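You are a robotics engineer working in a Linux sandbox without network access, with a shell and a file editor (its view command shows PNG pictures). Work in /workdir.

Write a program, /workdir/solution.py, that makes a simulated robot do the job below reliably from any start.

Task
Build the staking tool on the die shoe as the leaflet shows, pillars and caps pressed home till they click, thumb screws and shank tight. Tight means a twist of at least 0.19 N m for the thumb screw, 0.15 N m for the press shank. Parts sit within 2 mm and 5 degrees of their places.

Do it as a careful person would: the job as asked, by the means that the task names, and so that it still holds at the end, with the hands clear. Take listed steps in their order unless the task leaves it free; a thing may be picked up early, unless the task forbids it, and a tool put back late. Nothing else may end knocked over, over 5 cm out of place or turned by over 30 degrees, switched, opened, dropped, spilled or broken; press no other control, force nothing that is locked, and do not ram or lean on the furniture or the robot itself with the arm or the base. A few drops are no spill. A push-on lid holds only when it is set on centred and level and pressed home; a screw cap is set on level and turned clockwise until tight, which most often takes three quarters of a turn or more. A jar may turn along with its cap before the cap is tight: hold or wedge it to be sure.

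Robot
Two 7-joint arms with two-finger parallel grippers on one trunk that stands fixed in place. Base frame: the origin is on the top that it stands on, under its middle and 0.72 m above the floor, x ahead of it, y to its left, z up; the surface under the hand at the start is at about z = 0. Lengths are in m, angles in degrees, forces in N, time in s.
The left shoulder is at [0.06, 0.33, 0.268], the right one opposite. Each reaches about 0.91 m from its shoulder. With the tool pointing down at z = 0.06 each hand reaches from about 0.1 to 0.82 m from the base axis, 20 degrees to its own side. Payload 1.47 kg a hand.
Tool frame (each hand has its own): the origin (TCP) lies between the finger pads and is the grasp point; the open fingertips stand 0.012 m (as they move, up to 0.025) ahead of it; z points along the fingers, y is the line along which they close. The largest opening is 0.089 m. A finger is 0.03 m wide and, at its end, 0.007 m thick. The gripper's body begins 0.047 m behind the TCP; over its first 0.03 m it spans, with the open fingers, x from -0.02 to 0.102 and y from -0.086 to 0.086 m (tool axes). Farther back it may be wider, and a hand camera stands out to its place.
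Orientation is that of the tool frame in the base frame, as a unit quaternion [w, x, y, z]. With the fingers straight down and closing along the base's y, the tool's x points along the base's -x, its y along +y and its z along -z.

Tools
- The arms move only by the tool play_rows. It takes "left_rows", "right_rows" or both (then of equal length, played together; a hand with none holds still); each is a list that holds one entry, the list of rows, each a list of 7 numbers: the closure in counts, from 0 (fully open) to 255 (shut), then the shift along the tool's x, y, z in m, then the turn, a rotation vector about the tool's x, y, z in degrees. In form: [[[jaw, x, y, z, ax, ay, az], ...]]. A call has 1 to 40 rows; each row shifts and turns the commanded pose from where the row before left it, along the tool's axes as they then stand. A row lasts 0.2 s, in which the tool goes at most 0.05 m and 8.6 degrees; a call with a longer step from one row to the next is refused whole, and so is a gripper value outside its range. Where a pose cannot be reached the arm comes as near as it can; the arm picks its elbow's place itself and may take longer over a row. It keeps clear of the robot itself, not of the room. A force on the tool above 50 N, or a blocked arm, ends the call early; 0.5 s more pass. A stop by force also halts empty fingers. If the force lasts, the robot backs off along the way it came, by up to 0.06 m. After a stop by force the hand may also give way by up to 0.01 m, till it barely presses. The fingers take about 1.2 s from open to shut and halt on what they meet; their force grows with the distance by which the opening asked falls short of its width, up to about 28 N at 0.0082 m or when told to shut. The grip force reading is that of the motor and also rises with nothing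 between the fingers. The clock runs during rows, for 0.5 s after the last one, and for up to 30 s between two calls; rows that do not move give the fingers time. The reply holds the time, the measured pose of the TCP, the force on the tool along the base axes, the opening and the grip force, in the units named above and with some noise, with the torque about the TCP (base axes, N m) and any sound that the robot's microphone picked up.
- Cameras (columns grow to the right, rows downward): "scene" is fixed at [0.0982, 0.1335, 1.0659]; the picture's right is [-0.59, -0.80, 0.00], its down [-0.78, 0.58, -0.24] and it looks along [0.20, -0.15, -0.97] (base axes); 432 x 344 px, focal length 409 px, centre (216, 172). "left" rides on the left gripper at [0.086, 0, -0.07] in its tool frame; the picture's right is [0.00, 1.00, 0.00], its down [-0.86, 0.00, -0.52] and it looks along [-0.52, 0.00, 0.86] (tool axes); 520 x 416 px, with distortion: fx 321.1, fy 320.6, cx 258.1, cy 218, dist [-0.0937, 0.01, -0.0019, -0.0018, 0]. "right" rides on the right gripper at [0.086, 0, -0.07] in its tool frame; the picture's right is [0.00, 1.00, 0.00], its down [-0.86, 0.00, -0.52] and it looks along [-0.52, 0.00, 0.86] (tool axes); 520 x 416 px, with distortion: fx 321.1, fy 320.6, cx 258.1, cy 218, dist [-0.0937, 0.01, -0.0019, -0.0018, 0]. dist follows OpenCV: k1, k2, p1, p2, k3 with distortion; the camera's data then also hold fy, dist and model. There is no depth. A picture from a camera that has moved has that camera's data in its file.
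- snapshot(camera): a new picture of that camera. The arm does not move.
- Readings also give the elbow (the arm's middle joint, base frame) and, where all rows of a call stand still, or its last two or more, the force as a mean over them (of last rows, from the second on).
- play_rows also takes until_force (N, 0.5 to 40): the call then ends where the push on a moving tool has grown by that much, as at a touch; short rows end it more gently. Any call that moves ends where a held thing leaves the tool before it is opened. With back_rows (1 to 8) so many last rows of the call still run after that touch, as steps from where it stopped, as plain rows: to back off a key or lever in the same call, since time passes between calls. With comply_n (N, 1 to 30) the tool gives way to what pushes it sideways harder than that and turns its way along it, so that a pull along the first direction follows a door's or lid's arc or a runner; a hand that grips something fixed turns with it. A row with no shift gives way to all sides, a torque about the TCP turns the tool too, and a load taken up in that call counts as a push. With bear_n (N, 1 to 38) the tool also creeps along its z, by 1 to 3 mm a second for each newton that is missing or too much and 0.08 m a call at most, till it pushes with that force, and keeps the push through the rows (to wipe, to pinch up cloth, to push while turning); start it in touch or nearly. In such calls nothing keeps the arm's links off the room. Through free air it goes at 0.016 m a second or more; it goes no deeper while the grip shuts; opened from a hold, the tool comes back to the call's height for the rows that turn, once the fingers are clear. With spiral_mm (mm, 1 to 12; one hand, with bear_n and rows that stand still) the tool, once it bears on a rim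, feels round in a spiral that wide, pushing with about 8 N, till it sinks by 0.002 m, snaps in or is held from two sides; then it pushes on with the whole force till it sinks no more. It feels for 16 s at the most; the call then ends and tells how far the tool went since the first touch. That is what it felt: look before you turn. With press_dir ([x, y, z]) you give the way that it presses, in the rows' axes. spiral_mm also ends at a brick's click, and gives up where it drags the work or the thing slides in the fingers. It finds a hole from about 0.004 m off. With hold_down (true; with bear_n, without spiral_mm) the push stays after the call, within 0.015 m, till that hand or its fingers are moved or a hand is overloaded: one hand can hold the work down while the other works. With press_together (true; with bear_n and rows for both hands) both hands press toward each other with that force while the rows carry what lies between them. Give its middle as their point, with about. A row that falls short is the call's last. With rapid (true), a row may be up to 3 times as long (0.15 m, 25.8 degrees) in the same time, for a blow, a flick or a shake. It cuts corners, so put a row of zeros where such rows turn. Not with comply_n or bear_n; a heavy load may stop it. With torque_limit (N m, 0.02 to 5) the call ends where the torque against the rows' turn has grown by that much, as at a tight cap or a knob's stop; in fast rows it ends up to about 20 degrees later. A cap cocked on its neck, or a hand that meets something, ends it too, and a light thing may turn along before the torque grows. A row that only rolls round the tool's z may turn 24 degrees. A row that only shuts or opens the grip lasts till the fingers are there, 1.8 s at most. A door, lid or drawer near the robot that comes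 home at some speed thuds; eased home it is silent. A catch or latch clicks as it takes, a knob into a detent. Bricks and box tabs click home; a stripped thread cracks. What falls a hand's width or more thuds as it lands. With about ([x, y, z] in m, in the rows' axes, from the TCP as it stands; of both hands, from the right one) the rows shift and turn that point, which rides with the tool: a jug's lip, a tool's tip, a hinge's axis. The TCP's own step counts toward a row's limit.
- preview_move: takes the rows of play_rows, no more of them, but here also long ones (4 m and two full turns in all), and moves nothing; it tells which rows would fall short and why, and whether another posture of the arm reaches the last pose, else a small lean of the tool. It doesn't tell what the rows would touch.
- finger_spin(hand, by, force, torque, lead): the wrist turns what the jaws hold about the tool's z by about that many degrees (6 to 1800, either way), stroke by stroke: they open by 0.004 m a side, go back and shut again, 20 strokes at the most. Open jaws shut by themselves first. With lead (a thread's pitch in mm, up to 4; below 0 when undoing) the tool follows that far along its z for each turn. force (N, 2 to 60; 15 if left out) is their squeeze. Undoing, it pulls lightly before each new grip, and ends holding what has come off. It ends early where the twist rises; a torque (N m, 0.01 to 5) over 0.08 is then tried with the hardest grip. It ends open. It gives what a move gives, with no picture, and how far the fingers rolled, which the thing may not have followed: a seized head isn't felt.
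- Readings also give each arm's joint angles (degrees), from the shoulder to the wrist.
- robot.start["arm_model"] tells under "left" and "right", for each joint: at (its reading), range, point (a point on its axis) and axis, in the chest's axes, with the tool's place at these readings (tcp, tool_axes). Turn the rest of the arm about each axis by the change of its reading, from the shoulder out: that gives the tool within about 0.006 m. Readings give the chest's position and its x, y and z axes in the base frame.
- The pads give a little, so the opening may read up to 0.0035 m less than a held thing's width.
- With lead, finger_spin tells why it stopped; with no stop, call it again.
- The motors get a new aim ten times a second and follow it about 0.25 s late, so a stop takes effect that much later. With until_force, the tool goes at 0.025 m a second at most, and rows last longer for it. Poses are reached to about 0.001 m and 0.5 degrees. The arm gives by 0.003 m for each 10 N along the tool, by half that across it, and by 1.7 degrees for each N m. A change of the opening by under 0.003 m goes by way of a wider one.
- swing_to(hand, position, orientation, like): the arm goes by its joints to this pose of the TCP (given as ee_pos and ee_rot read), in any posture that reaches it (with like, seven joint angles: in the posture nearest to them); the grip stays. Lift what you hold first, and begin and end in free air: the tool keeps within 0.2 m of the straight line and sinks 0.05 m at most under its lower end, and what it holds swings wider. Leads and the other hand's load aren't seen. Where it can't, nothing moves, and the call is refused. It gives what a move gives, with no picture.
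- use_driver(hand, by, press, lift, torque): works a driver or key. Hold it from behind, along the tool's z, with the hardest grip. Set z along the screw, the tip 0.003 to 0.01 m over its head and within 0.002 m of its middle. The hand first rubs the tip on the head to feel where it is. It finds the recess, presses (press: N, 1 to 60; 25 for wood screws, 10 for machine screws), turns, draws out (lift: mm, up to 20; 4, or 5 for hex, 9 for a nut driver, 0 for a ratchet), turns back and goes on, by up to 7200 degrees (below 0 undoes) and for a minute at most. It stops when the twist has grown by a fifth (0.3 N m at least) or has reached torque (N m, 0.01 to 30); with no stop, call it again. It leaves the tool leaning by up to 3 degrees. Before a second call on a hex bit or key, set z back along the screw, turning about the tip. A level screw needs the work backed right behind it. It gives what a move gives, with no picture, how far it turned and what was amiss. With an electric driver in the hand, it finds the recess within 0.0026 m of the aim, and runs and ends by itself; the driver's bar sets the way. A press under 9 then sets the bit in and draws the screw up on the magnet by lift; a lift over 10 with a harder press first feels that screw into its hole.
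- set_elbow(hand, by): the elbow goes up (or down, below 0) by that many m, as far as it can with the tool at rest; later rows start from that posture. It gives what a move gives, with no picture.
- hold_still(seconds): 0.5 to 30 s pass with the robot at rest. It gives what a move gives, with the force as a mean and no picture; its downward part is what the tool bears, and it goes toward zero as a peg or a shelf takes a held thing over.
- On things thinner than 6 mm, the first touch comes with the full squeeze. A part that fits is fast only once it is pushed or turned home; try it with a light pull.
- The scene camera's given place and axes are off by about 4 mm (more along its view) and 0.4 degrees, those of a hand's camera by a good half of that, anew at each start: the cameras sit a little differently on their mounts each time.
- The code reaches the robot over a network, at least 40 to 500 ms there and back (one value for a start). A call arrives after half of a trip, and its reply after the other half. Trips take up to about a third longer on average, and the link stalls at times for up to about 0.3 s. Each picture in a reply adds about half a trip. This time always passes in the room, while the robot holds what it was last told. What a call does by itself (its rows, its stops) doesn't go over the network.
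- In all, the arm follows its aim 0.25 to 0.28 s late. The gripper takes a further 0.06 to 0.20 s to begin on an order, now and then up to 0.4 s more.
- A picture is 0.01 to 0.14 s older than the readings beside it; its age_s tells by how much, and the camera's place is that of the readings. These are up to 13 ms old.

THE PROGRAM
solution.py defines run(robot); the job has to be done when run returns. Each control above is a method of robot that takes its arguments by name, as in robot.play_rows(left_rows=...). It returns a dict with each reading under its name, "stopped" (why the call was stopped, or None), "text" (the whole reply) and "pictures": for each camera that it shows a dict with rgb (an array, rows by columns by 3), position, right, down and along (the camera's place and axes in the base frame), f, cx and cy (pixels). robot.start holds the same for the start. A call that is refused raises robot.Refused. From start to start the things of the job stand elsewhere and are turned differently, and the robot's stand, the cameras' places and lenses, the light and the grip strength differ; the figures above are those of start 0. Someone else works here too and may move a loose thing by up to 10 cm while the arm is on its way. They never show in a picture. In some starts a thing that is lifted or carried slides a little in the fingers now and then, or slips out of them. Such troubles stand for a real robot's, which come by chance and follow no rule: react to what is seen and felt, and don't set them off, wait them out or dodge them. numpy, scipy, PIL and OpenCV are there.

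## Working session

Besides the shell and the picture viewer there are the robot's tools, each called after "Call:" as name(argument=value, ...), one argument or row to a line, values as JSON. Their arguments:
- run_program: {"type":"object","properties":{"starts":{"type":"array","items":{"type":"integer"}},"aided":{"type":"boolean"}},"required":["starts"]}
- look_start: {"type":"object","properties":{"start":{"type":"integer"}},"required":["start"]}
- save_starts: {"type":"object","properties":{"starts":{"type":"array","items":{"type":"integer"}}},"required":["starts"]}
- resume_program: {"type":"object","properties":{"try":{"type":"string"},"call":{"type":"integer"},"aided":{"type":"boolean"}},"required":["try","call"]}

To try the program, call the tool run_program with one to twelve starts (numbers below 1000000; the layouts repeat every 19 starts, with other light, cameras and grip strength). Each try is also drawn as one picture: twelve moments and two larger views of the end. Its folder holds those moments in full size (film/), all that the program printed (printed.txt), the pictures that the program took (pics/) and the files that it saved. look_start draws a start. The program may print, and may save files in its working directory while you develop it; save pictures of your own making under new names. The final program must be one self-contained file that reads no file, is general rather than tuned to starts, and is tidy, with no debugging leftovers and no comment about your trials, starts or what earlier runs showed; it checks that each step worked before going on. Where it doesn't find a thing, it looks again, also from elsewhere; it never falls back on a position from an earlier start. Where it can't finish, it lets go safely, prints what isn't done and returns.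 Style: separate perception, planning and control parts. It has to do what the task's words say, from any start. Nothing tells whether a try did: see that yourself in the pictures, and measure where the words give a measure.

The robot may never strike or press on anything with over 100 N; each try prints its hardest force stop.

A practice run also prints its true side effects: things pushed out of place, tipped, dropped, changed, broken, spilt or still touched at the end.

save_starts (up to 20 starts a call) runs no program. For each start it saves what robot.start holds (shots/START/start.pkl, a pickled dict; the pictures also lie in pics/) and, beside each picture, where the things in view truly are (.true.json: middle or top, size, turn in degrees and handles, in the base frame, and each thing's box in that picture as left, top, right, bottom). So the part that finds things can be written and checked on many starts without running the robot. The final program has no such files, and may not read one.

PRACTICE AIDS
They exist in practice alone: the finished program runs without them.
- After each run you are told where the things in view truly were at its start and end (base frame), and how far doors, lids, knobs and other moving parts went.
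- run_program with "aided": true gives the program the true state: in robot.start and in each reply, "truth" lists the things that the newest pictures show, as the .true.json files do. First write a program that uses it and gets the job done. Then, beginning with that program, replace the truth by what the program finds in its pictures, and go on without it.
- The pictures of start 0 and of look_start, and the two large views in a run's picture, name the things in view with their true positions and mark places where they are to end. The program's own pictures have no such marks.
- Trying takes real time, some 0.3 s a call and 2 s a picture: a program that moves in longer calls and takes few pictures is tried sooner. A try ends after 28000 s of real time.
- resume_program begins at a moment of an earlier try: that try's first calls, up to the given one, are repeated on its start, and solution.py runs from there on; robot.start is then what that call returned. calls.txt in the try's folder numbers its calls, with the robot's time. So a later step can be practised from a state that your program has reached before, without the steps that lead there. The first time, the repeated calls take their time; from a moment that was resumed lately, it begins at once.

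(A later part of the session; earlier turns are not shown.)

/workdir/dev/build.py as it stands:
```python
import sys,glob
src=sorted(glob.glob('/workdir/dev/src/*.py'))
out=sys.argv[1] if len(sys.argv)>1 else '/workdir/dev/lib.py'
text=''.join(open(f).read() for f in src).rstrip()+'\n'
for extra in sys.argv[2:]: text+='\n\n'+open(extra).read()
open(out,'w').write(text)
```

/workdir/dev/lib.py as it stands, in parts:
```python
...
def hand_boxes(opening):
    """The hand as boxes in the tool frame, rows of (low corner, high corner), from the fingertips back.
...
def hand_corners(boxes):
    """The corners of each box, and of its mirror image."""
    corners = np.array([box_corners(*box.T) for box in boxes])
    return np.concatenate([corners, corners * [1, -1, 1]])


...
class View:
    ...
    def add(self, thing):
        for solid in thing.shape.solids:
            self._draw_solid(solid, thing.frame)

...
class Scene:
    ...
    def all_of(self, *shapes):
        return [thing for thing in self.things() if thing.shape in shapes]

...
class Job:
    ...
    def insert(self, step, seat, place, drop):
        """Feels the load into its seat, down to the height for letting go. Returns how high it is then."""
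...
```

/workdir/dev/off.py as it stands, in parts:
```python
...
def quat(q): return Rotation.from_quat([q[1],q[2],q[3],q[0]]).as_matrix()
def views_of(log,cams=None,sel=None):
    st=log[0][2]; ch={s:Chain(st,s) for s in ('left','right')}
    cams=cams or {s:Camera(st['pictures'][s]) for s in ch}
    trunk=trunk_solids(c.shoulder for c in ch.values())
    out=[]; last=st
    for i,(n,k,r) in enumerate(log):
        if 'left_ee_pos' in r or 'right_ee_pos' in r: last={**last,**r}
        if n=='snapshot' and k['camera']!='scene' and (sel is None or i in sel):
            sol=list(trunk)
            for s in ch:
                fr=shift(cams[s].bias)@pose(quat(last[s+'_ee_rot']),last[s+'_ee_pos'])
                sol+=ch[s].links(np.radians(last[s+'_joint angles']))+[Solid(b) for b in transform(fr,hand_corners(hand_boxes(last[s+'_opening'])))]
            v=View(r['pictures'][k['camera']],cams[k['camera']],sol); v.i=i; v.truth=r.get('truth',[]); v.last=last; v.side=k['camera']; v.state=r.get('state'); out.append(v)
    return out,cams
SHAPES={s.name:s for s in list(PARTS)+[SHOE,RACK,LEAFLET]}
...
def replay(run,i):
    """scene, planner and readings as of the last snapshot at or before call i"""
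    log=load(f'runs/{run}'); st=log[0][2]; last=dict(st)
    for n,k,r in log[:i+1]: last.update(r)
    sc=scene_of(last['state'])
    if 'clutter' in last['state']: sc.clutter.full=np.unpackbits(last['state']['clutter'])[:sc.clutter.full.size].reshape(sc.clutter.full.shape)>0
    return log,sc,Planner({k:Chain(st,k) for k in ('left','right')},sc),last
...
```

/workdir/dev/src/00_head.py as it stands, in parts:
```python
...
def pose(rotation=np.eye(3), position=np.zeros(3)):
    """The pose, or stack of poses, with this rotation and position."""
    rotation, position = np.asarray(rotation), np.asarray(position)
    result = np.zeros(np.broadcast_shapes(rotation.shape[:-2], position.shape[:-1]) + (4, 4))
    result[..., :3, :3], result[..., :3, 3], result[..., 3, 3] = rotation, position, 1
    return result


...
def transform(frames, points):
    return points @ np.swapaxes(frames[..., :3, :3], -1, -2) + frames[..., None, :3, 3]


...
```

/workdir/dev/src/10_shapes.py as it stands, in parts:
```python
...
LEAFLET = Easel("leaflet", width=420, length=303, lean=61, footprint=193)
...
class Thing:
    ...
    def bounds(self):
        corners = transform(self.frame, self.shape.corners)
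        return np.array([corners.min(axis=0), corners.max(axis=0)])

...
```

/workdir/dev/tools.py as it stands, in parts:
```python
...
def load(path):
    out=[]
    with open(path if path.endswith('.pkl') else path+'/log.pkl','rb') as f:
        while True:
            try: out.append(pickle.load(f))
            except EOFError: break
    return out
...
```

```bash
cd /workdir && sed -n 88,125p runs/022_start11/out.txt | cut -c1-200; cat > tmp/c1.py <<'E'
import sys; sys.path.insert(0,'dev')
from off import *
log=load('runs/022_start11')
for i in list(range(325,352))+list(range(422,432)):
    n,k,r=log[i]
    s=k.get('hand') or k.get('camera') or ('left' if 'left_rows' in k else 'right')
    print(i,n,s,np.array(k.get('position',[0,0,0]))*1000, '->',np.array(r.get(s+'_ee_pos',[0,0,0]))*1000, r.get(s+'_joint angles'), r.get(s+'_force'), (r.get('stopped') or '')[:30])
E
python dev/build.py; python tmp/c1.py
```

```text
[314 618s c170]     pick opening 15.6 of 15.6
[320 626s c171]     track pillar q0.53 d[ 0.8 -0.3 -0.8] r1.2 est-true [ 0.4 -0.7 -0. ] tilt 1/0
[322 630s c171]     push touched False short by 0.0 F[ 0.7 -0.4 -1.4]
[323 632s c171]       heard snap
[324 633s c171]     push touched True short by 4.7 F[-1.1 -1.3 -0.7]
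[324 633s c171]     insert height -0.3
[327 636s c171]     settle pillar m0.20 q0.54 d[-0.   0.   0.3] r0.0 est-true [ 0.2 -0.4  0.3] tilt 0/0
Done: fit the guide pillar
[333 648s c174]     settle spring m1.47 q0.92 d[ 0.2 -0.1  0.5] r0.4 est-true [ 0.9 -0.2  0.5] tilt 0/0
[333 648s c174]     relocate spring[ 233 -238   24] t0 moved 0.1 est-true [ 0.8 -0.1  0. ] tilt 0/0
[333 648s c175]     transfer cost 1.0 grip c0.3 tip[ 0.  10.2] drop0.0 | l c0.5 lean0 op39 q[73 35  0 97  0 48  2] | l c0.3 lean0 op39 q[ 55  -4   0 149   0  35 -35]
[338 658s c175]     track spring q-0.57 d[ 0.2 -0.2  0. ] r0.0 est-true [12.  66.7  0. ] tilt 0/0
Trouble with the die spring: it is no longer between the fingers
No view from there: stopped (left hand): the force on the tool passed its limit at 50 N (the readings are from after the stop); the commanded pose is now the measured one
No view from there: stopped (left hand): the force on the tool passed its limit at 50 N (the readings are from after the stop); the commanded pose is now the measured one
No view from there: stopped (left hand): the force on the tool passed its limit at 50 N (the readings are from after the stop); the commanded pose is now the measured one
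No view from there: stopped (left hand): the force on the tool passed its limit at 50 N (the readings are from after the stop); the commanded pose is now the measured one
[347 679s c185]     settle spring m0.61 q0.78 d[ 0.2 -0.   1.1] r0.9 est-true [ 1.  -0.2  1.1] tilt 1/0
[347 679s c185]     relocate spring[ 303 -350   24] t0 moved 0.1 est-true [ 0.7 -0.2  0. ] tilt 0/0
[349 703s c208]     transfer cost 1.9 grip c1.1 tip[-1.2 10.8] drop0.0 | l c0.2 lean15 op39 q[ 69  50   0  76   4  39 -14] | l c0.4 lean15 op39 q[ 55  -9  -1 159  27  20 -60]
[354 717s c209]     track spring q0.74 d[-0.3  0.1  0. ] r0.0 est-true [ 0.5 -0.1  0. ] tilt 0/0
[356 721s c209]     pick opening 24.8 of 25.4
[362 728s c209]     track spring q0.84 d[ 0.  -0.2  0.9] r0.3 est-true [-0.2 -0.1  1.1] tilt 0/1
[364 732s c209]     push touched False short by 0.0 F[ 0.1  0.6 -0.4]
[366 742s c209]     push touched True short by 6.0 F[0.3 0.8 0.8]
[366 742s c209]     insert height 1.0
[369 744s c209]     settle spring m0.43 q0.74 d[ 0.  -0.  -0.2] r0.0 est-true [ 0.2 -0.5 -0.2] tilt 0/0
Done: fit the die spring
[415 824s c237]     take_stock 18 views: spring[ 221 -305   24] t0
[420 839s c242]     settle spring m1.63 q0.95 d[0.1 0.  0.3] r0.1 est-true [-0.2 -0.3  0.3] tilt 0/0
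[420 839s c242]     relocate spring[ 221 -305   24] t0 moved 0.2 est-true [-0.3 -0.4  0. ] tilt 0/0
[423 863s c262]     transfer cost 2.5 grip c1.3 tip[ 1.2 10.8] drop0.0 | l c0.5 lean15 op39 q[70 47  1 78 17 56 82] | l c0.5 lean15 op39 q[ 45 -16   0 160 -14  48 -34]
Trouble with the die spring: stopped (left hand): the force on the tool passed its limit at 60 N (the readings are from after the stop); the commanded pose is now the measured one
[436 892s c269]     settle spring m1.66 q0.97 d[ 0.1 -0.   0. ] r0.3 est-true [-0.1 -0.3  0. ] tilt 0/0
[436 892s c269]     relocate spring[ 221 -305   24] t0 moved 0.2 est-true [-0.1 -0.3  0. ] tilt 0/0
[440 934s c308]     transfer cost 3.3 grip c2.4 tip[-0.4  8.7] drop-0.0 | r c0.1 lean30 op39 q[ 12 -11   0 161  -3  59  -3] | r c0.8 lean30 op39 q[69 54  0 60 -3 95 -6]
[446 944s c308]     track spring q0.61 d[-0.2 -0.3  0. ] r0.0 est-true [-0.3 -0.6  0. ] tilt 0/0
[448 949s c308]     pick opening 24.4 of 25.4
325 play_rows left [0 0 0] -> [272.7 168.3 104.4] [36.3, -28.6, 0.9, 165.5, 0.8, 44.3, 6.4] [0.2, -0.6, -0.5] 
326 play_rows left [0 0 0] -> [272.5 168.7 152.4] [36.1, -35.7, 1.0, 161.2, 0.9, 55.5, 6.4] [0.4, -1.4, -0.2] 
327 snapshot left [0 0 0] -> [0 0 0] None None 
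328 play_rows left [0 0 0] -> [272.6 168.6 152.4] [36.1, -35.5, 1.0, 161.1, 0.9, 55.6, 6.3] [-0.3, 0.1, -0.6] 
329 swing_to left [302.66 -26.1  180.85] -> [302.6 -26.4 180.8] [47.9, -8.4, 6.5, 136.0, 5.5, 46.0, -9.5] [0.5, -0.5, -0.4] 
330 swing_to left [ 232.59 -234.55  146.09] -> [ 233.8 -234.4  146.2] [69.6, 19.0, 2.3, 111.2, 6.4, 35.8, -22.8] [0.4, 0.1, 0.1] 
331 snapshot left [0 0 0] -> [0 0 0] None None 
332 swing_to left [ 256.93 -223.91  142.84] -> [ 256.8 -224.2  143.2] [70.5, 27.0, -0.1, 94.9, 0.1, 58.0, 100.2] [-0.8, 0.9, -0.6] 
333 snapshot left [0 0 0] -> [0 0 0] None None 
334 play_rows left [0 0 0] -> [ 256.9 -224.2  143. ] [70.4, 27.0, -0.1, 94.9, 0.1, 58.0, 100.2] [-0.2, -0.2, 0.4] 
335 swing_to left [ 232.64 -238.09  134.75] -> [ 232.6 -238.1  134.7] [71.5, 28.9, 1.9, 93.4, -1.0, 57.9, 2.2] [-0.5, 0.2, 0.4] 
336 preview_move left [0 0 0] -> [0 0 0] None None 
337 play_rows left [0 0 0] -> [ 232.5 -240.3   60.9] [71.3, 35.4, 2.2, 96.0, -1.7, 48.7, 2.7] [0.3, -0.2, 0.9] 
338 snapshot left [0 0 0] -> [0 0 0] None None 
339 play_rows left [0 0 0] -> [ 230.8 -240.   121.8] [70.9, 30.1, 2.9, 93.8, -1.7, 56.4, 2.9] [0.6, -0.6, -0.3] 
340 play_rows left [0 0 0] -> [ 230.9 -240.3  122. ] [70.9, 30.1, 2.9, 93.7, -1.7, 56.4, 2.9] [-0.3, -0.3, 0.2] 
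341 swing_to left [ 302.5  -346.73  146.09] -> [ 302.9 -347.2  145.9] [68.7, 44.8, 0.3, 69.7, 6.6, 52.1, -24.4] [0.8, 0.2, 0.4] 
342 snapshot left [0 0 0] -> [0 0 0] None None 
343 play_rows left [0 0 0] -> [ 304.1 -346.7  303.9] [67.8, 45.3, 1.3, 43.2, 4.8, 77.5, -21.8] [0.1, 0.8, 0.4] 
344 swing_to left [655.59  49.75 303.31] -> [625.  -15.5 312. ] [28.8, 30.1, 1.9, 65.5, 3.3, 73.5, -45.1] [-12.1, 3.0, 6.7] stopped (left hand): the force
345 swing_to left [615.72 500.96 336.83] -> [625.4   1.7 316.8] [27.7, 27.9, 1.9, 68.1, 2.6, 73.1, -47.3] [-0.5, 0.9, -0.1] stopped (left hand): the force
346 swing_to left [608.89 505.98 338.08] -> [627.4  24.  322.1] [25.9, 25.1, 1.9, 71.6, 2.3, 71.9, -49.5] [-5.5, 2.4, 1.5] stopped (left hand): the force
347 swing_to left [600.85 513.35 339.42] -> [628.9  41.7 326.2] [24.8, 23.2, 1.7, 73.8, 1.8, 71.3, -50.8] [0.0, 0.3, 0.6] stopped (left hand): the force
348 hold_still right [0 0 0] -> [ 262.  -779.7  347.1] [-63.6, 2.9, -2.2, 94.0, -0.1, 83.0, -95.8] [-1.0, 0.4, 0.2] 
349 hold_still right [0 0 0] -> [ 262.  -779.7  347.1] [-63.6, 2.9, -2.2, 94.0, -0.1, 83.0, -95.8] [0.4, 0.4, 0.4] 
350 play_rows left [0 0 0] -> [628.6  41.3 326. ] [24.6, 23.7, 1.8, 72.9, 2.2, 72.2, -50.9] [-0.3, 0.9, 0.4] 
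351 swing_to left [ 301.76 -345.06  237.82] -> [ 301.8 -345.   238.3] [68.5, 40.5, 1.7, 62.1, 1.5, 62.8, -11.2] [-0.1, 0.4, 0.1] 
422 hold_still right [0 0 0] -> [ 221.1 -240.6  202.1] [29.2, -65.2, -0.2, 166.3, -0.1, 78.6, -60.9] [-0.5, -0.2, -0.4] 
423 hold_still right [0 0 0] -> [ 221.2 -240.6  202.1] [29.2, -65.2, -0.2, 166.3, -0.1, 78.6, -60.9] [-0.1, 0.2, 0.5] 
424 swing_to right [ 363.85 -431.89  322.91] -> [ 363.8 -431.   322.1] [-18.3, -31.4, -0.1, 130.4, -0.1, 80.7, -78.2] [0.3, 1.0, -0.2] 
425 swing_to right [ 260.13 -780.02  348.14] -> [ 258.3 -780.2  347.6] [-62.5, 3.1, -3.9, 93.6, 0.3, 83.6, -96.5] [0.3, 0.1, -0.8] 
426 play_rows left [0 0 0] -> [259.5 780.4 349.1] [-57.5, 3.0, -9.0, 93.6, 0.6, 83.5, -96.4] [0.1, -0.3, 0.4] 
427 swing_to left [597.67 502.73 311.89] -> [595.6 504.8 312. ] [-15.4, 16.7, -5.7, 82.3, 6.3, 80.7, -36.1] [-8.9, 3.7, 0.2] 
428 swing_to left [601.47  27.86 314.36] -> [598.6 492.6 310.1] [-14.7, 14.5, -5.7, 86.1, 8.2, 77.0, -30.5] [-0.7, 0.0, 1.2] stopped (left hand): the force
429 play_rows left [0 0 0] -> [597.6 493.8 309.5] [-14.7, 14.9, -5.6, 85.5, 7.6, 77.8, -31.0] [0.5, -1.0, 0.4] 
430 swing_to left [456.24 678.82 330.95] -> [455.4 679.1 331. ] [-39.7, 8.8, -3.7, 89.7, 4.2, 80.5, -63.5] [-0.6, -0.4, -0.5] 
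431 swing_to left [259.87 780.02 348.85] -> [260.8 780.4 348.5] [-51.9, 3.1, -14.6, 93.7, 0.9, 83.3, -96.7] [-0.4, -0.2, -0.6] 
```

View /workdir/runs/022_start11/film.png

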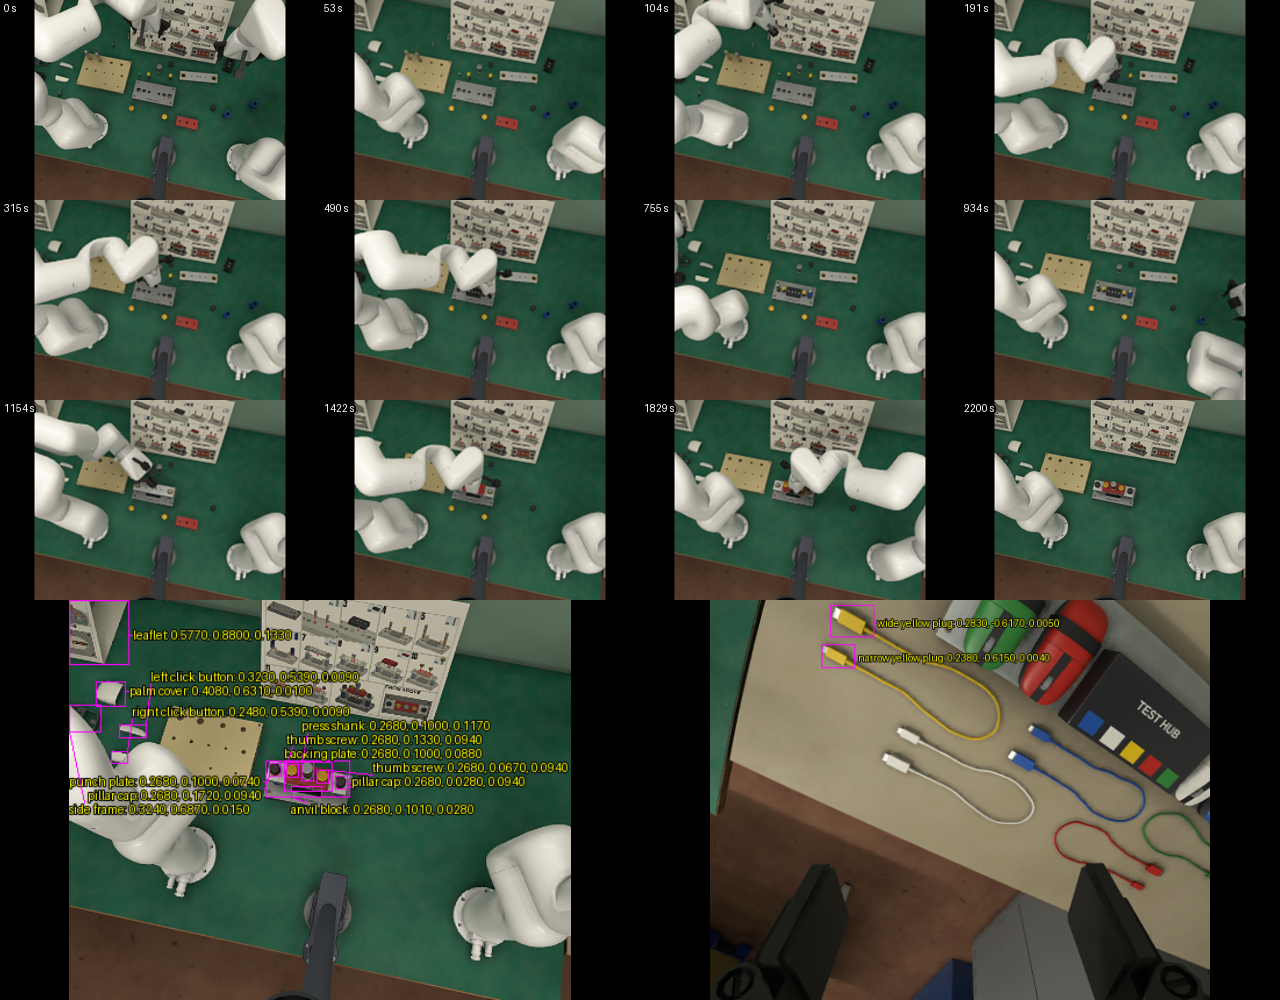

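```bash
cd /workdir && ls runs | tr '\n' ' '; for r in runs/013_* runs/014_* runs/022_*; do echo -n "$r: "; grep -m1 calibrate $r/out.txt | sed -E 's/.*calibrate //; s/\[array.*//; s/ +/ /g' ; done; grep -h -m1 find_fix runs/0{13,14,22}_*/out.txt | sed -E 's/.*find_fixtures //; s/rack.*//; s/ +/ /g'; grep -n "LEAFLET" dev/src/10_shapes.py
```

```text
002_start1 003_start0 004_start0 005_start0 006_start0 007_start1 007_start16 007_start2 007_start3 007_start5 007_start6 008_start0 008_start16 008_start2 008_start5 008_start6 009_start2 009_start3 010_start1 010_start2 010_start3 010_start4 010_start5 011_start0 011_start1 011_start17 011_start5 012_start0 012_start1 012_start17 012_start2 012_start5 012_start6 013_start0 013_start1 013_start17 013_start2 013_start5 014_start0 014_start1 014_start10 014_start12 014_start17 014_start2 014_start3 014_start4 015_start12 015_start2 016_start17 017_start17 018_start17 019_start17 020_start17 021_start17 022_start11 022_start12 022_start13 022_start17 022_start6 022_start7 022_start8 022_start9 runs/013_start0: leaflet[604 -54 133] t61 leaflet[604 726 133] t61 rack[368 201 10] t0 shoe[318 -49 10] t0
runs/013_start1: leaflet[560 120 133] t61 leaflet[605 957 133] t61 rack[367 450 10] t0 shoe[317 200 10] t0
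runs/013_start17: leaflet[555 71 133] t61 leaflet[554 925 133] t61 rack[317 400 10] t0 shoe[267 150 10] t0
runs/013_start2: leaflet[604 50 133] t61 leaflet[606 811 133] t61 rack[368 300 10] t0 shoe[318 50 10] t0
runs/013_start5: leaflet[555 159 133] t61 leaflet[559 903 133] t61 rack[318 400 10] t0 shoe[268 149 10] t0
runs/014_start0: leaflet[603 -49 133] t61 leaflet[605 727 133] t61 rack[368 201 10] t0 shoe[318 -50 10] t0
runs/014_start1: leaflet[560 114 133] t61 leaflet[605 959 133] t61 rack[367 450 10] t0 shoe[317 200 10] t0
runs/014_start10: leaflet[554 14 133] t61 leaflet[551 782 133] t61 rack[319 250 10] t0 shoe[268 0 10] t0
runs/014_start12: leaflet[554 108 133] t61 leaflet[556 860 133] t61 rack[318 350 10] t0 shoe[268 100 10] t0
runs/014_start17: leaflet[555 71 133] t61 leaflet[555 925 133] t61 rack[317 400 10] t0 shoe[267 150 10] t0
runs/014_start2: leaflet[606 50 133] t61 leaflet[603 811 133] t61 rack[368 300 10] t0 shoe[318 50 10] t0
runs/014_start3: leaflet[504 157 133] t61 leaflet[506 862 133] t61 rack[269 401 10] t0 shoe[218 151 10] t0
runs/014_start4: leaflet[557 117 133] t61 leaflet[553 877 133] t61 rack[318 349 10] t0 shoe[268 99 10] t0
runs/022_start11: leaflet[547 55 133] t61 leaflet[618 835 133] t61 rack[318 350 10] t0 shoe[268 100 10] t0
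runs/022_start12: leaflet[555 106 133] t61 rack[318 350 10] t0 shoe[268 100 10] t0
runs/022_start13: leaflet[606 80 133] t61 leaflet[608 817 133] t61 rack[368 300 10] t0 shoe[318 50 10] t0
runs/022_start17: leaflet[553 66 133] t61 leaflet[553 911 133] t61 rack[317 400 10] t0 shoe[267 150 10] t0
runs/022_start6: leaflet[584 -13 133] t61 leaflet[603 712 133] t61 rack[367 200 10] t0 shoe[317 -50 10] t0
runs/022_start7: leaflet[604 50 133] t61 rack[369 300 10] t0 shoe[319 50 10] t0
runs/022_start8: leaflet[ 558 -126 133] t61 leaflet[555 678 133] t61 rack[318 150 10] t0 shoe[ 268 -100 10] t0
runs/022_start9: leaflet[594 25 133] t61 leaflet[604 724 133] t61 rack[367 201 10] t0 shoe[317 -50 10] t0
leaflet[607 -53 133] t61 y-89.9 leaflet[610 725 133] t61 y-90.1 
leaflet[559 105 133] t61 y-92.7 leaflet[604 958 133] t61 y-89.9 
leaflet[555 71 133] t61 y-91.5 leaflet[555 925 133] t61 y-90.1 
leaflet[605 50 133] t61 y-89.9 leaflet[605 810 133] t61 y-90.0 
leaflet[554 158 133] t61 y-90.0 leaflet[554 904 133] t61 y-90.8 
leaflet[607 -49 133] t61 y-90.3 leaflet[610 727 133] t61 y-90.2 
leaflet[559 114 133] t61 y-92.5 leaflet[604 958 133] t61 y-89.8 
leaflet[553 14 133] t61 y-89.3 leaflet[550 783 133] t61 y-89.7 
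leaflet[555 118 133] t61 y-88.5 leaflet[555 860 133] t61 y-90.0 
leaflet[554 71 133] t61 y-91.6 leaflet[555 925 133] t61 y-90.1 
leaflet[606 50 133] t61 y-89.9 leaflet[603 811 133] t61 y-88.9 
leaflet[502 158 133] t61 y-89.7 leaflet[506 864 133] t61 y-89.9 
leaflet[556 116 133] t61 y-89.4 leaflet[551 877 133] t61 y-89.8 
leaflet[547 55 133] t61 y-89.1 leaflet[619 835 133] t61 y-111.8 
leaflet[555 105 133] t61 y-88.6 
leaflet[608 78 133] t61 y-89.6 leaflet[609 817 133] t61 y-93.2 
leaflet[555 64 133] t61 y-91.4 leaflet[555 911 133] t61 y-90.1 
leaflet[589 -15 133] t61 y-91.8 leaflet[606 724 133] t61 y-89.7 
leaflet[608 49 133] t61 y-90.0 
leaflet[ 559 -126 133] t61 y-88.6 leaflet[557 678 133] t61 y-90.1 
leaflet[595 24 133] t61 y-88.9 leaflet[604 723 133] t61 y-90.0 
260:LEAFLET = Easel("leaflet", width=420, length=303, lean=61, footprint=193)
```

```bash
cd /workdir && cat > tmp/c2.py <<'E'
import sys,glob,os; sys.path.insert(0,'dev')
from off import *
seen={}
for d in sorted(glob.glob('runs/0*_start*')):
    if not os.path.exists(d+'/log.pkl'): continue
    s=int(d.split('start')[1].split('_')[0])%19
    L=seen.setdefault(s,{'leaf':set(),'parts':{}})
    try:
        with open(d+'/log.pkl','rb') as f:
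            for _ in range(100):
                n,k,r=pickle.load(f)
                for t in r.get('truth',[]):
                    if t['name']=='leaflet': L['leaf'].add(tuple(round(v*1000) for v in t['centre'][:2])+(t['yaw'],))
                    if t['name'] in SHAPES and t['name']!='leaflet': L['parts'][(t['name'],round(t['centre'][0],2),round(t['centre'][1],2))]=t['centre']
    except Exception as e: pass
for s in sorted(seen):
    P=np.array(list(seen[s]['parts'].values())).reshape(-1,3)
    print(s,sorted(seen[s]['leaf']),len(P),(P.min(0)[:2]*1000,P.max(0)[:2]*1000) if len(P) else '')
E
python tmp/c2.py
```

```text
0 [(627, -50, -90.0)] 27 (array([  69., -457.]), array([571., 367.]))
1 [] 18 (array([ 154., -200.]), array([593., 560.]))
2 [] 21 (array([ 127., -406.]), array([545., 385.]))
3 [] 17 (array([  65., -306.]), array([471., 519.]))
4 [] 18 (array([ 121., -314.]), array([442., 435.]))
5 [(577, 150, -90.0)] 22 (array([ 115., -343.]), array([434., 576.]))
6 [(609, -14, -92.0)] 23 (array([ 136., -365.]), array([505., 335.]))
7 [] 18 (array([ 116., -354.]), array([581., 441.]))
8 [(577, 680, -90.0), (580, -125, -89.0)] 18 (array([  93., -461.]), array([523., 271.]))
9 [] 18 (array([ 173., -486.]), array([530., 352.]))
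10 [] 17 (array([  83., -377.]), array([566., 458.]))
11 [] 17 (array([ 164., -350.]), array([543., 532.]))
12 [(577, 108, -89.0)] 18 (array([  98., -310.]), array([480., 435.]))
13 [(629, 78, -90.0)] 18 (array([ 182., -362.]), array([553., 418.]))
16 [] 23 (array([ 143., -522.]), array([564., 257.]))
17 [] 22 (array([  82., -269.]), array([501., 485.]))
```

```bash
cd /workdir && cat > tmp/c1.py <<'E'
import sys; sys.path.insert(0,'dev')
from off import *
log,sc,pl,last=replay('022_start11',343)
print([l.bounds()*1000 for l in sc.all_of(LEAFLET)])
for i in (344,345,346,347,427,428):
    r=log[i][2]; fr=pose(quat(r['left_ee_rot']),r['left_ee_pos'])
    C=transform(fr,hand_corners(hand_boxes(r['left_opening'])).reshape(-1,3))
    print(i,C[C[:,0].argmax()]*1000)
E
python tmp/c1.py; grep -n "class Easel" -A14 dev/src/10_shapes.py
```

```text
[array([[ 469.87, -156.13,   -0.  ],
       [ 670.11,  266.76,  265.98]]), array([[ 471.42,  595.79,    0.  ],
       [ 806.99, 1057.72,  265.98]])]
344 [707.84  -2.84 362.1 ]
345 [707.71  12.03 368.08]
346 [709.17  33.12 373.54]
347 [710.34  49.93 377.48]
427 [709.81 497.42 379.01]
428 [710.42 497.95 381.21]
195:class Easel(Block):
196-    """A board that leans back on a prop and faces the robot. It is told by its colour and the mat at its foot."""
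197-
198-    outlined, fineness = False, 12
199-
200-    def __init__(self, name, width, length, lean, footprint):
201-        rest = turn(X, lean)
202-        foot, back, up = -length / 2 * Y, rest[1, :3], rest[2, :3]
203-        super().__init__(name, (width, length, 2), PAPER, [rest],
204-                         prop=[foot + footprint * back + side * width / 2 * X for side in (-1, 1)])
205-        apron = [((foot - ahead * back + along * width * X) * MM, up, self.mean_area / 240, MAT)
206-                 for ahead in (3, 7, 12, 18) for along in midpoints(16, 1) - 0.5]
207-        self.skin = Skin(*(np.concatenate([own, extra]) for own, extra in zip(self.skin, zip(*apron))))
208-
209-    def yaws(self, rest):
```

```bash
cd /workdir && sed -n 1,60p runs/022_start17/out.txt | sed -E 's/ +/ /g' | cut -c1-260 | tail -n +6
```

```text
[94 220s c112] take_stock 24 views: plate[ 217 -269 8] t0 plate[415 39 6] t0 spring[390 164 24] t0 spring[ 130 -187 24] t0 block[ 272 -113 8] t0 screw[157 73 20] t0 screw[500 461 20] t0 post[326 102 29] t0 post[317 442 29] t0 cap[81 7 8] t0 cap[ 436 -179 8] t0
[98 232s c117] settle pin m0.82 q0.77 d[-0. 0. 0.] r0.9 est-true [-0.3 0.8 0. ] tilt 1/0
[98 232s c117] relocate pin[136 265 15] t0 moved 0.2 est-true [-0.2 0.8 0. ] tilt 0/0
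[99 239s c126] transfer cost 4.7 grip c2.9 tip[7.4 7.2] drop8.0 | r c0.9 lean30 op22 q[ 74 33 3 108 49 34 77] | r c0.7 lean30 op22 q[ 53 24 1 118 41 49 55]
[106 260s c128] REFUSED swing_to it found no way there; nothing moved [139.3 261.4 363.7] [ 71.4 12.4 1.3 86.4 28.7 70.7 106.5] from [ 5.8 -0.4 19.9 99.3 25.9 76.2 31.1]
Trouble with the dowel pin: the robot refused: it found no way there; nothing moved
[118 278s c132] settle pin m0.71 q0.73 d[-0. 0.1 -0.3] r0.8 est-true [-0.8 0.1 -0.3] tilt 1/0
[118 278s c132] relocate pin[443 284 15] t0 moved 0.2 est-true [-0.8 -0.1 0. ] tilt 0/0
[118 278s c135] transfer cost 1.8 grip c0.6 tip[-6. 3.8] drop5.0 | l c0.0 lean0 op22 q[ 6 6 0 145 0 29 31] | l c1.1 lean0 op22 q[ 44 -12 0 164 0 28 -1]
[123 290s c135] track pin q0.72 d[ 0.3 -0.4 0. ] r0.0 est-true [-0.5 -0.4 0. ] tilt 0/0
[125 294s c135] pick opening 8.0 of 8.0
[130 300s c136] track pin q0.30 d[-0.1 0. 1.2] r0.5 est-true [-1.2 0.2 0.6] tilt 1/1
[132 304s c136] push touched False short by 0.0 F[ 0.3 -0.3 -0.3]
[133 305s c136] push touched False short by 0.0 F[ 0.1 0. -0.4]
[133 305s c136] insert height 5.0
[136 307s c136] settle pin m-0.01 q0.08 d[ 0. 0. -0.3] r0.0 est-true [-0.7 0.3 -0.3] tilt 0/0
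[150 339s c137] press force 10 ok True height 1.3
Done: fit the dowel pin
[152 343s c138] REFUSED swing_to it found no way there; nothing moved [185.5 235.8 125.1] [ 72.3 24.9 0.6 102.9 18.8 50.4 91.1] from [ 61.9 13.4 3.7 118.8 -1.1 48. 6.2]
No view from there: the robot refused: it found no way there; nothing moved
[162 358s c141] settle pin m0.81 q0.76 d[ 0.1 -0.1 0.2] r0.7 est-true [-0.4 0.6 0.2] tilt 1/0
[162 358s c141] relocate pin[136 265 15] t0 moved 0.2 est-true [-0.5 0.6 0. ] tilt 0/0
[163 371s c152] transfer cost 6.1 grip c2.9 tip[6.4 5. ] drop8.0 | r c2.3 lean30 op22 q[ 77 30 6 116 58 15 93] | r c0.7 lean30 op22 q[ 57 26 2 116 47 40 66]
[170 389s c155] REFUSED swing_to it found no way there; nothing moved [137.8 259.1 363.7] [ 75.1 3.9 1.8 99.7 21.7 53.7 133.6] from [ 24.6 -4.5 4.3 107.2 28.7 62.8 44.7]
Trouble with the dowel pin: the robot refused: it found no way there; nothing moved
[180 406s c158] settle pin m0.85 q0.79 d[ 0. -0.1 0.3] r0.9 est-true [-0.5 0.6 0.3] tilt 1/0
[180 406s c158] relocate pin[135 265 15] t0 moved 0.1 est-true [-0.6 0.7 0. ] tilt 0/0
[180 406s c170] transfer cost 6.9 grip c2.9 tip[6.4 5. ] drop8.0 | r c3.2 lean30 op22 q[72 39 2 96 38 51 64] | r c0.7 lean30 op22 q[ 57 26 2 116 47 40 66]
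[187 435s c172] REFUSED swing_to it found no way there; nothing moved [141. 262.9 363.7] [69.4 24.9 1.3 66.6 29.4 89.9 87.1] from [25.2 5.7 -0.7 89.5 21.4 87.9 19.4]
Trouble with the dowel pin: the robot refused: it found no way there; nothing moved
[197 452s c175] settle pin m0.84 q0.79 d[ 0.1 -0.2 0.4] r1.0 est-true [-0.3 0.4 0.4] tilt 1/0
[197 452s c175] relocate pin[136 265 15] t0 moved 0.2 est-true [-0.4 0.6 0. ] tilt 0/0
[198 467s c194] transfer cost 8.3 grip c4.5 tip[-8.7 11.1] drop8.0 | l c2.2 lean60 op22 q[ -22 15 34 154 4 72 -169] | l c1.7 lean60 op22 q[ 1 17 0 143 41 75 -165]
Trouble with the dowel pin: there is no clear way
[246 559s c226] take_stock 18 views: 
[291 637s c252] take_stock 18 views: pin[136 265 15] t0
[297 650s c256] settle pin m0.83 q0.78 d[ 0. -0. 0.1] r0.8 est-true [-0.4 0.6 0.1] tilt 1/0
[297 650s c256] relocate pin[136 265 15] t0 moved 0.2 est-true [-0.4 0.6 0. ] tilt 0/0
[298 663s c275] transfer cost 8.7 grip c3.0 tip[2.2 4.2] drop8.0 | r c4.6 lean30 op22 q[71 47 2 82 30 66 54] | r c0.9 lean30 op22 q[63 53 0 66 9 90 16]
[302 700s c305] transfer cost 7.8 grip c1.6 tip[2.2 4.2] drop-0.0 | r c4.6 lean30 op22 q[71 47 2 82 30 66 54] | r c1.5 lean30 op22 q[ 61 64 -2 61 -13 27 -154]
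[304 717s c316] transfer cost 7.2 grip c3.6 tip[-4.7 4.2] drop10.0 | l c3.2 lean60 op22 q[ -36 15 34 157 9 69 -169] | l c0.5 lean30 op22 q[ 0 9 -1 147 -86 21 -53]
[311 735s c318] REFUSED swing_to it found no way there; nothing moved [145.6 265. 363.7] [ 69. 44.2 1.6 34. 28.5 111.4 76. ] from [23.2 12.2 1.2 79.9 18.3 96.7 10.6]
Trouble with the dowel pin: the robot refused: it found no way there; nothing moved
[321 750s c321] settle pin m0.85 q0.80 d[-0.1 0.1 -0.3] r1.0 est-true [-0.6 1.1 -0.3] tilt 1/0
[321 750s c321] relocate pin[136 265 15] t0 moved 0.4 est-true [-0.5 1. 0. ] tilt 0/0
[323 767s c340] transfer cost 9.6 grip c4.5 tip[-8.7 11.1] drop8.0 | l c3.2 lean60 op22 q[ 94 17 -34 152 1 74 170] | l c1.8 lean60 op22 q[ 73 17 0 143 -41 74 165]
Trouble with the dowel pin: the pose is out of reach
[335 798s c346] settle pin m0.74 q0.75 d[ 0. -0. 0.] r0.6 est-true [-0.5 0.7 0. ] tilt 1/0
[335 798s c346] relocate pin[135 265 15] t0 moved 0.3 est-true [-0.6 0.7 0. ] tilt 0/0
[337 820s c367] transfer cost 10.4 grip c4.5 tip[-8.7 11.1] drop8.0 | l c4.2 lean60 op22 q[ -36 13 34 158 10 70 -170] | l c1.7 lean60 op22 q[ 1 17 0 143 41 75 -165]
[340 854s c405] transfer cost 10.1 grip c1.6 tip[2.2 4.2] drop-0.0 | r c6.6 lean30 op22 q[ 74 30 13 123 38 -3 132] | r c1.7 lean30 op22 q[ 61 64 -2 61 -13 27 -154]
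[342 877s c418] transfer cost 8.2 grip c3.6 tip[-4.7 4.2] drop10.0 | l c4.2 lean60 op22 q[ -36 15 34 157 9 69 -169] | l c0.5 lean30 op22 q[ 0 9 -1 147 -86 21 -53]
Trouble with the dowel pin: there is no clear way
[346 888s c425] settle pin m0.86 q0.80 d[ 0. -0.1 0.1] r0.8 est-true [-0.3 0.8 0.1] tilt 1/0
[346 888s c425] relocate pin[136 265 15] t0 moved 0.3 est-true [-0.3 0.8 0. ] tilt 0/0
```

```bash
cd /workdir && cat dev/sub.py; cat tmp/b4.py; cat tmp/a14.py; grep -n "" runs/022_start12/out.txt | sed -n '/punch/p' | sed -E 's/ +/ /g' | cut -c1-220 | head -40
```

```text
def sub(path, old, new):
    path='/workdir/dev/src/'+path if '/' not in path else path
    t=open(path).read(); assert t.count(old)==1,(path,t.count(old),old); open(path,'w').write(t.replace(old,new))
def cut(path, start, end, new):
    path='/workdir/dev/src/'+path if '/' not in path else path
    t=open(path).read(); assert t.count(start)==1,(path,t.count(start),start); a=t.index(start); z=t.index(end,a) if end else len(t); open(path,'w').write(t[:a]+new+t[z:])
import sys; sys.path.insert(0,'/workdir/dev')
from off import *
log,sc,P,last=replay('014_start12',520)
part=min([t for t in sc.loose if t.shape is PUNCH],key=lambda t:np.linalg.norm(t.position[:2]-(.153,.324)))
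bar=endwise(part); print(bar.shape.size*1000,bar.position*1000)
S=Surroundings(sc,P.trunk,without=part); pin=pinch_frames(bar)
berth=next(P.free_berths(bar.shape,np.eye(4),part.position))
n=0; gs=list(grips(bar.shape,pin[0],berth)); print(len(gs),sorted({round(angle_between(g.tool[:3,2],-Z)) for g in gs}))
for g in gs:
    picks=pin@g.tool; c,o=P._finger_costs(picks,bar.shape.size[1],S)
    for k in np.flatnonzero(np.isfinite(c)):
        f=picks[k]
        out=[]
        for side in P.chains:
            ch=P.chains[side]; q,ok=ch.solve(f[None],ch.upright(f[None])); out.append((side[0],bool(ok[0]),np.degrees(q[0]).round().astype(int).tolist(),float(P._arm_costs(side,q,S)[0].round(1))))
        n+=1
        if n<14: print('%.1f'%g.cost,'%.1f'%c[k],origin(f)*1000,'z',f[:3,2],'x',f[:3,0],out)
print(n)
ch=P.chains['left']; print(np.degrees(ch.limits).T)
q=np.radians([[15,16,0,152,-5,71,179]]); sp=ch.spine(q); print(sp*1000)
pts=np.linspace(sp[:,:-1],sp[:,1:],7)[:,:,1:]; d,i=S.tree.query(pts); print((d.min(axis=0)-ch.LINK_RADII[1:])*1000, S.tree.data[i[d.argmin(axis=0)[0],0,range(3)]]*1000, (pts[...,2].min(axis=0)-ch.LINK_RADII[1:])*1000)
for g in gs:
    l=round(angle_between(g.tool[:3,2],-Z))
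    if l in(30,45):
        picks=pin@g.tool
        for f in picks:
            if f[0,2]<0:
                B=hand_boxes(.0444+.004)+BOX_MARGINS
                print(l,'%.1f'%g.cost,origin(f)*1000,f[2,0].round(1),[round(gaps(f[None],b[None],S.firm)[0]*1000) for b in B])
import sys; sys.path.insert(0,'/workdir/dev')
from off import *
class J: pass
def go(run,i,shape,step,near):
    log,sc,P,last=replay(run,i); j=J(); j.scene=sc; j.seat=lambda *a: Job.seat(j,*a)
    part=min([t for t in sc.loose if t.shape is shape],key=lambda t:np.linalg.norm(t.position[:2]-near)); t=time.time()
    print(run,th(part)); print('  D',pshow(P.transfer(part,Job.berth(j,step),'left'))); print('  R',pshow(P.restaging(part,'left')),'%.0fs'%(time.time()-t))
    return sc,P,part
if __name__=='__main__':
  k=sys.argv[1]
  if k=='a':
    go('014_start2',425,PUNCH,LOWER_STEPS[11],(.129,.251)); go('014_start12',520,PUNCH,LOWER_STEPS[11],(.153,.324)); go('014_start4',449,PUNCH,LOWER_STEPS[10],(.358,.19))
  else:
    go('014_start10',643,SCREW,SCREW_STEPS[0],(.257,.124)); go('014_start4',900,PUNCH,LOWER_STEPS[10],(.285,.084))
    log,sc,P,last=replay('014_start3',444); print(rshow(P.above(sc.built[-1],0,0.021,{k:P.parks[k].posture for k in P.parks})))
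    sc.fixtures=[];sc.built=[];sc.loose=[];sc.clutter.full[:]=0
    for y in (.68,.36,.08): r=P.view(np.array([.4,y,0]),.52,0,{'left':P.parks['left'].posture}); print(rshow(r),origin(r.frame),origin(r.frame@CAMERA_IN_TOOL),(r.frame@CAMERA_IN_TOOL)[:3,2])
5:[104 243s c111] take_stock 24 views: plate[ 286 -310 8] t0 plate[ 429 -303 6] t0 spring[306 -97 24] t0 spring[ 395 -157 24] t0 block[98 85 8] t0 screw[205 47 20] t0 screw[215 181 20] t0 post[363 138 29] t0 post[393 90 
156:Done: fit the punch plate
157:[615 1312s c408] settle punch m0.77 q0.53 d[ 0.1 -0. 0.4] r0.5 est-true [-0.3 -1.3 0.5] tilt 86/86
158:[615 1312s c408] relocate punch[152 181 4] t86 moved 0.9 est-true [-0.4 -1.3 0.1] tilt 86/86
160:[623 1332s c412] track punch q0.55 d[0.4 1.5 0. ] r1.5 est-true [-0. 0.2 0.1] tilt 86/86
162:[631 1347s c413] track punch q0.61 d[ 0. 0.3 -0.5] r0.6 est-true [ 0.7 0.2 -0.2] tilt 1/1
166:[637 1358s c413] settle punch m0.28 q0.65 d[-0. 0. -0.] r0.0 est-true [-0. -0.2 -0. ] tilt 0/0
168:Done: fit the staking punch
169:[654 1389s c416] settle punch m0.88 q0.56 d[-0.3 0.1 -0.5] r0.5 est-true [ 0. -0.2 -0.3] tilt 86/86
170:[654 1389s c416] relocate punch[153 324 4] t86 moved 0.5 est-true [ 0.4 -0.3 0.1] tilt 86/86
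174:Trouble with the staking punch: there is no clear way
175:[659 1416s c438] settle punch m0.96 q0.61 d[-0.1 0. -0.1] r0.0 est-true [0.3 0.3 0.1] tilt 86/86
176:[659 1416s c438] relocate punch[153 324 4] t86 moved 0.6 est-true [0.4 0.3 0.1] tilt 86/86
180:Trouble with the staking punch: there is no clear way
181:[663 1440s c459] settle punch m0.91 q0.58 d[-0.4 0.4 -0.7] r0.9 est-true [-0.3 -0.2 -0.5] tilt 87/86
182:[663 1440s c459] relocate punch[153 323 4] t86 moved 1.0 est-true [ 0.1 -0.6 0.1] tilt 86/86
186:Trouble with the staking punch: the pose is out of reach
187:[676 1483s c480] settle punch m0.79 q0.52 d[-0.2 0. -0.3] r1.3 est-true [ 0.1 -0.7 -0.2] tilt 87/86
188:[676 1483s c480] relocate punch[153 323 4] t86 moved 0.3 est-true [ 0.3 -0.8 0.1] tilt 86/86
192:Trouble with the staking punch: there is no clear way
194:[772 1676s c546] take_stock 18 views: punch[154 324 4] t86
195:[777 1690s c549] settle punch m0.88 q0.56 d[-0.2 0.2 -0.3] r1.1 est-true [-0.1 -0.3 -0.2] tilt 87/86
196:[777 1690s c549] relocate punch[153 324 4] t86 moved 0.6 est-true [ 0.1 -0.5 0.1] tilt 86/86
200:Trouble with the staking punch: the pose is out of reach
201:[789 1732s c570] settle punch m0.87 q0.55 d[-0.1 0.1 -0.2] r1.0 est-true [ 0.4 -0.2 -0. ] tilt 87/86
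202:[789 1732s c570] relocate punch[154 324 4] t86 moved 0.4 est-true [ 0.5 -0.3 0.1] tilt 86/86
206:Trouble with the staking punch: there is no clear way
207:[794 1758s c591] settle punch m1.04 q0.65 d[-0.1 0. -0.1] r0.2 est-true [0.1 0.4 0.1] tilt 86/86
208:[794 1758s c591] relocate punch[153 324 4] t86 moved 0.8 est-true [0.2 0.4 0.1] tilt 86/86
212:Trouble with the staking punch: the pose is out of reach
213:[807 1802s c613] settle punch m0.87 q0.55 d[ 0.1 -0. 0.1] r0.3 est-true [0.5 0.1 0.3] tilt 86/86
214:[807 1802s c613] relocate punch[153 324 4] t86 moved 0.4 est-true [0.4 0.1 0.1] tilt 86/86
218:Trouble with the staking punch: there is no clear way
220:[903 1986s c678] take_stock 18 views: punch[153 324 4] t86
221:[908 2000s c682] settle punch m0.91 q0.57 d[-0.2 0.2 -0.3] r1.0 est-true [ 0. -0.4 -0.2] tilt 87/86
222:[908 2000s c682] relocate punch[153 323 4] t86 moved 0.5 est-true [ 0.2 -0.7 0.1] tilt 86/86
226:Trouble with the staking punch: the pose is out of reach
227:[921 2042s c702] settle punch m0.85 q0.54 d[-0.2 0.3 -0.4] r1.0 est-true [ 0.2 -0.4 -0.2] tilt 87/86
228:[921 2042s c702] relocate punch[153 323 4] t86 moved 0.2 est-true [ 0.3 -0.7 0.1] tilt 86/86
232:Trouble with the staking punch: there is no clear way
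```

```bash
cd /workdir && export OMP_NUM_THREADS=1 OPENBLAS_NUM_THREADS=1; cp -r dev/src tmp/src_before_ctx7; python tmp/b4.py 2>&1 | cut -c1-230 | head -40; sed -n 171,173p runs/022_start12/out.txt | cut -c1-250
```

```text
[ 5.  44.4  5. ] [152.85 324.46   2.47]
27 [0, 15, 30, 45, 60, 75, 90]
8.2 1.0 [163.55 320.36  25.26] z [-0.81  0.31 -0.5 ] x [-0.47  0.18  0.87] [('l', True, [15, 16, 0, 152, -5, 71, 179], inf), ('r', True, [62, 61, 4, 71, 61, 72, -129], inf)]
1
[[-175. -116. -175.   -3. -175.  -95. -175.]
 [ 175.  118.  175.  181.  175.  178.  175.]]
[[[ 60.1  329.9  268.  ]
  [186.93 295.9  535.22]
  [328.87 257.87 216.31]
  [376.63 241.72 158.  ]
  [296.3  271.76 106.58]]]
[[79.35 73.44 36.61]] [[126.18 317.11 318.  ]
 [289.88 187.69  80.2 ]
 [294.51 270.31  20.  ]] [[146.31 103.    56.58]]
30 5.6 [153.75 324.11  28.15] -0.5 [0, 2, 10, 12, 15, 15, -3, 30]
30 5.6 [153.75 324.11  28.15] 0.5 [0, 2, 10, 12, 5, 13, -19, -15]
30 6.0 [156.03 323.25  28.36] -0.5 [2, 4, 12, 14, 17, 17, -3, 30]
30 6.0 [156.03 323.25  28.36] 0.5 [2, 4, 12, 14, 7, 15, -21, -13]
45 7.1 [160.46 321.55  27.59] -0.7 [2, 8, 18, 15, 6, 18, -22, -3]
45 7.1 [160.46 321.55  27.59] 0.7 [2, 8, 18, 15, 16, 19, -10, 12]
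[654 1389s c420]     transfer cost 13.5 grip c8.2 tip[ 8.2 10.3] drop18.7 | l c4.3 lean56 op18 q[ -85   10   34  161   13   64 -171] | l c1.0 lean30 op24 q[ 37   4   0 132  12  73  16]
[654 1389s c428]     transfer cost 12.4 grip c7.0 tip[ 8.2 10.3] drop1.8 | l c4.3 lean56 op18 q[ -85   10   34  161   13   64 -171] | l c1.0 lean56 op24 q[  -1   18    1  145   78   58 -160]
[655 1406s c431]     transfer cost 13.1 grip c8.2 tip[-8.8 11.1] drop6.9 | l c3.4 lean60 op58 q[ 51  20 -33 152   6  72 169] | l c1.5 lean60 op58 q[ 51  41  -1 104 -33  88 158]
```

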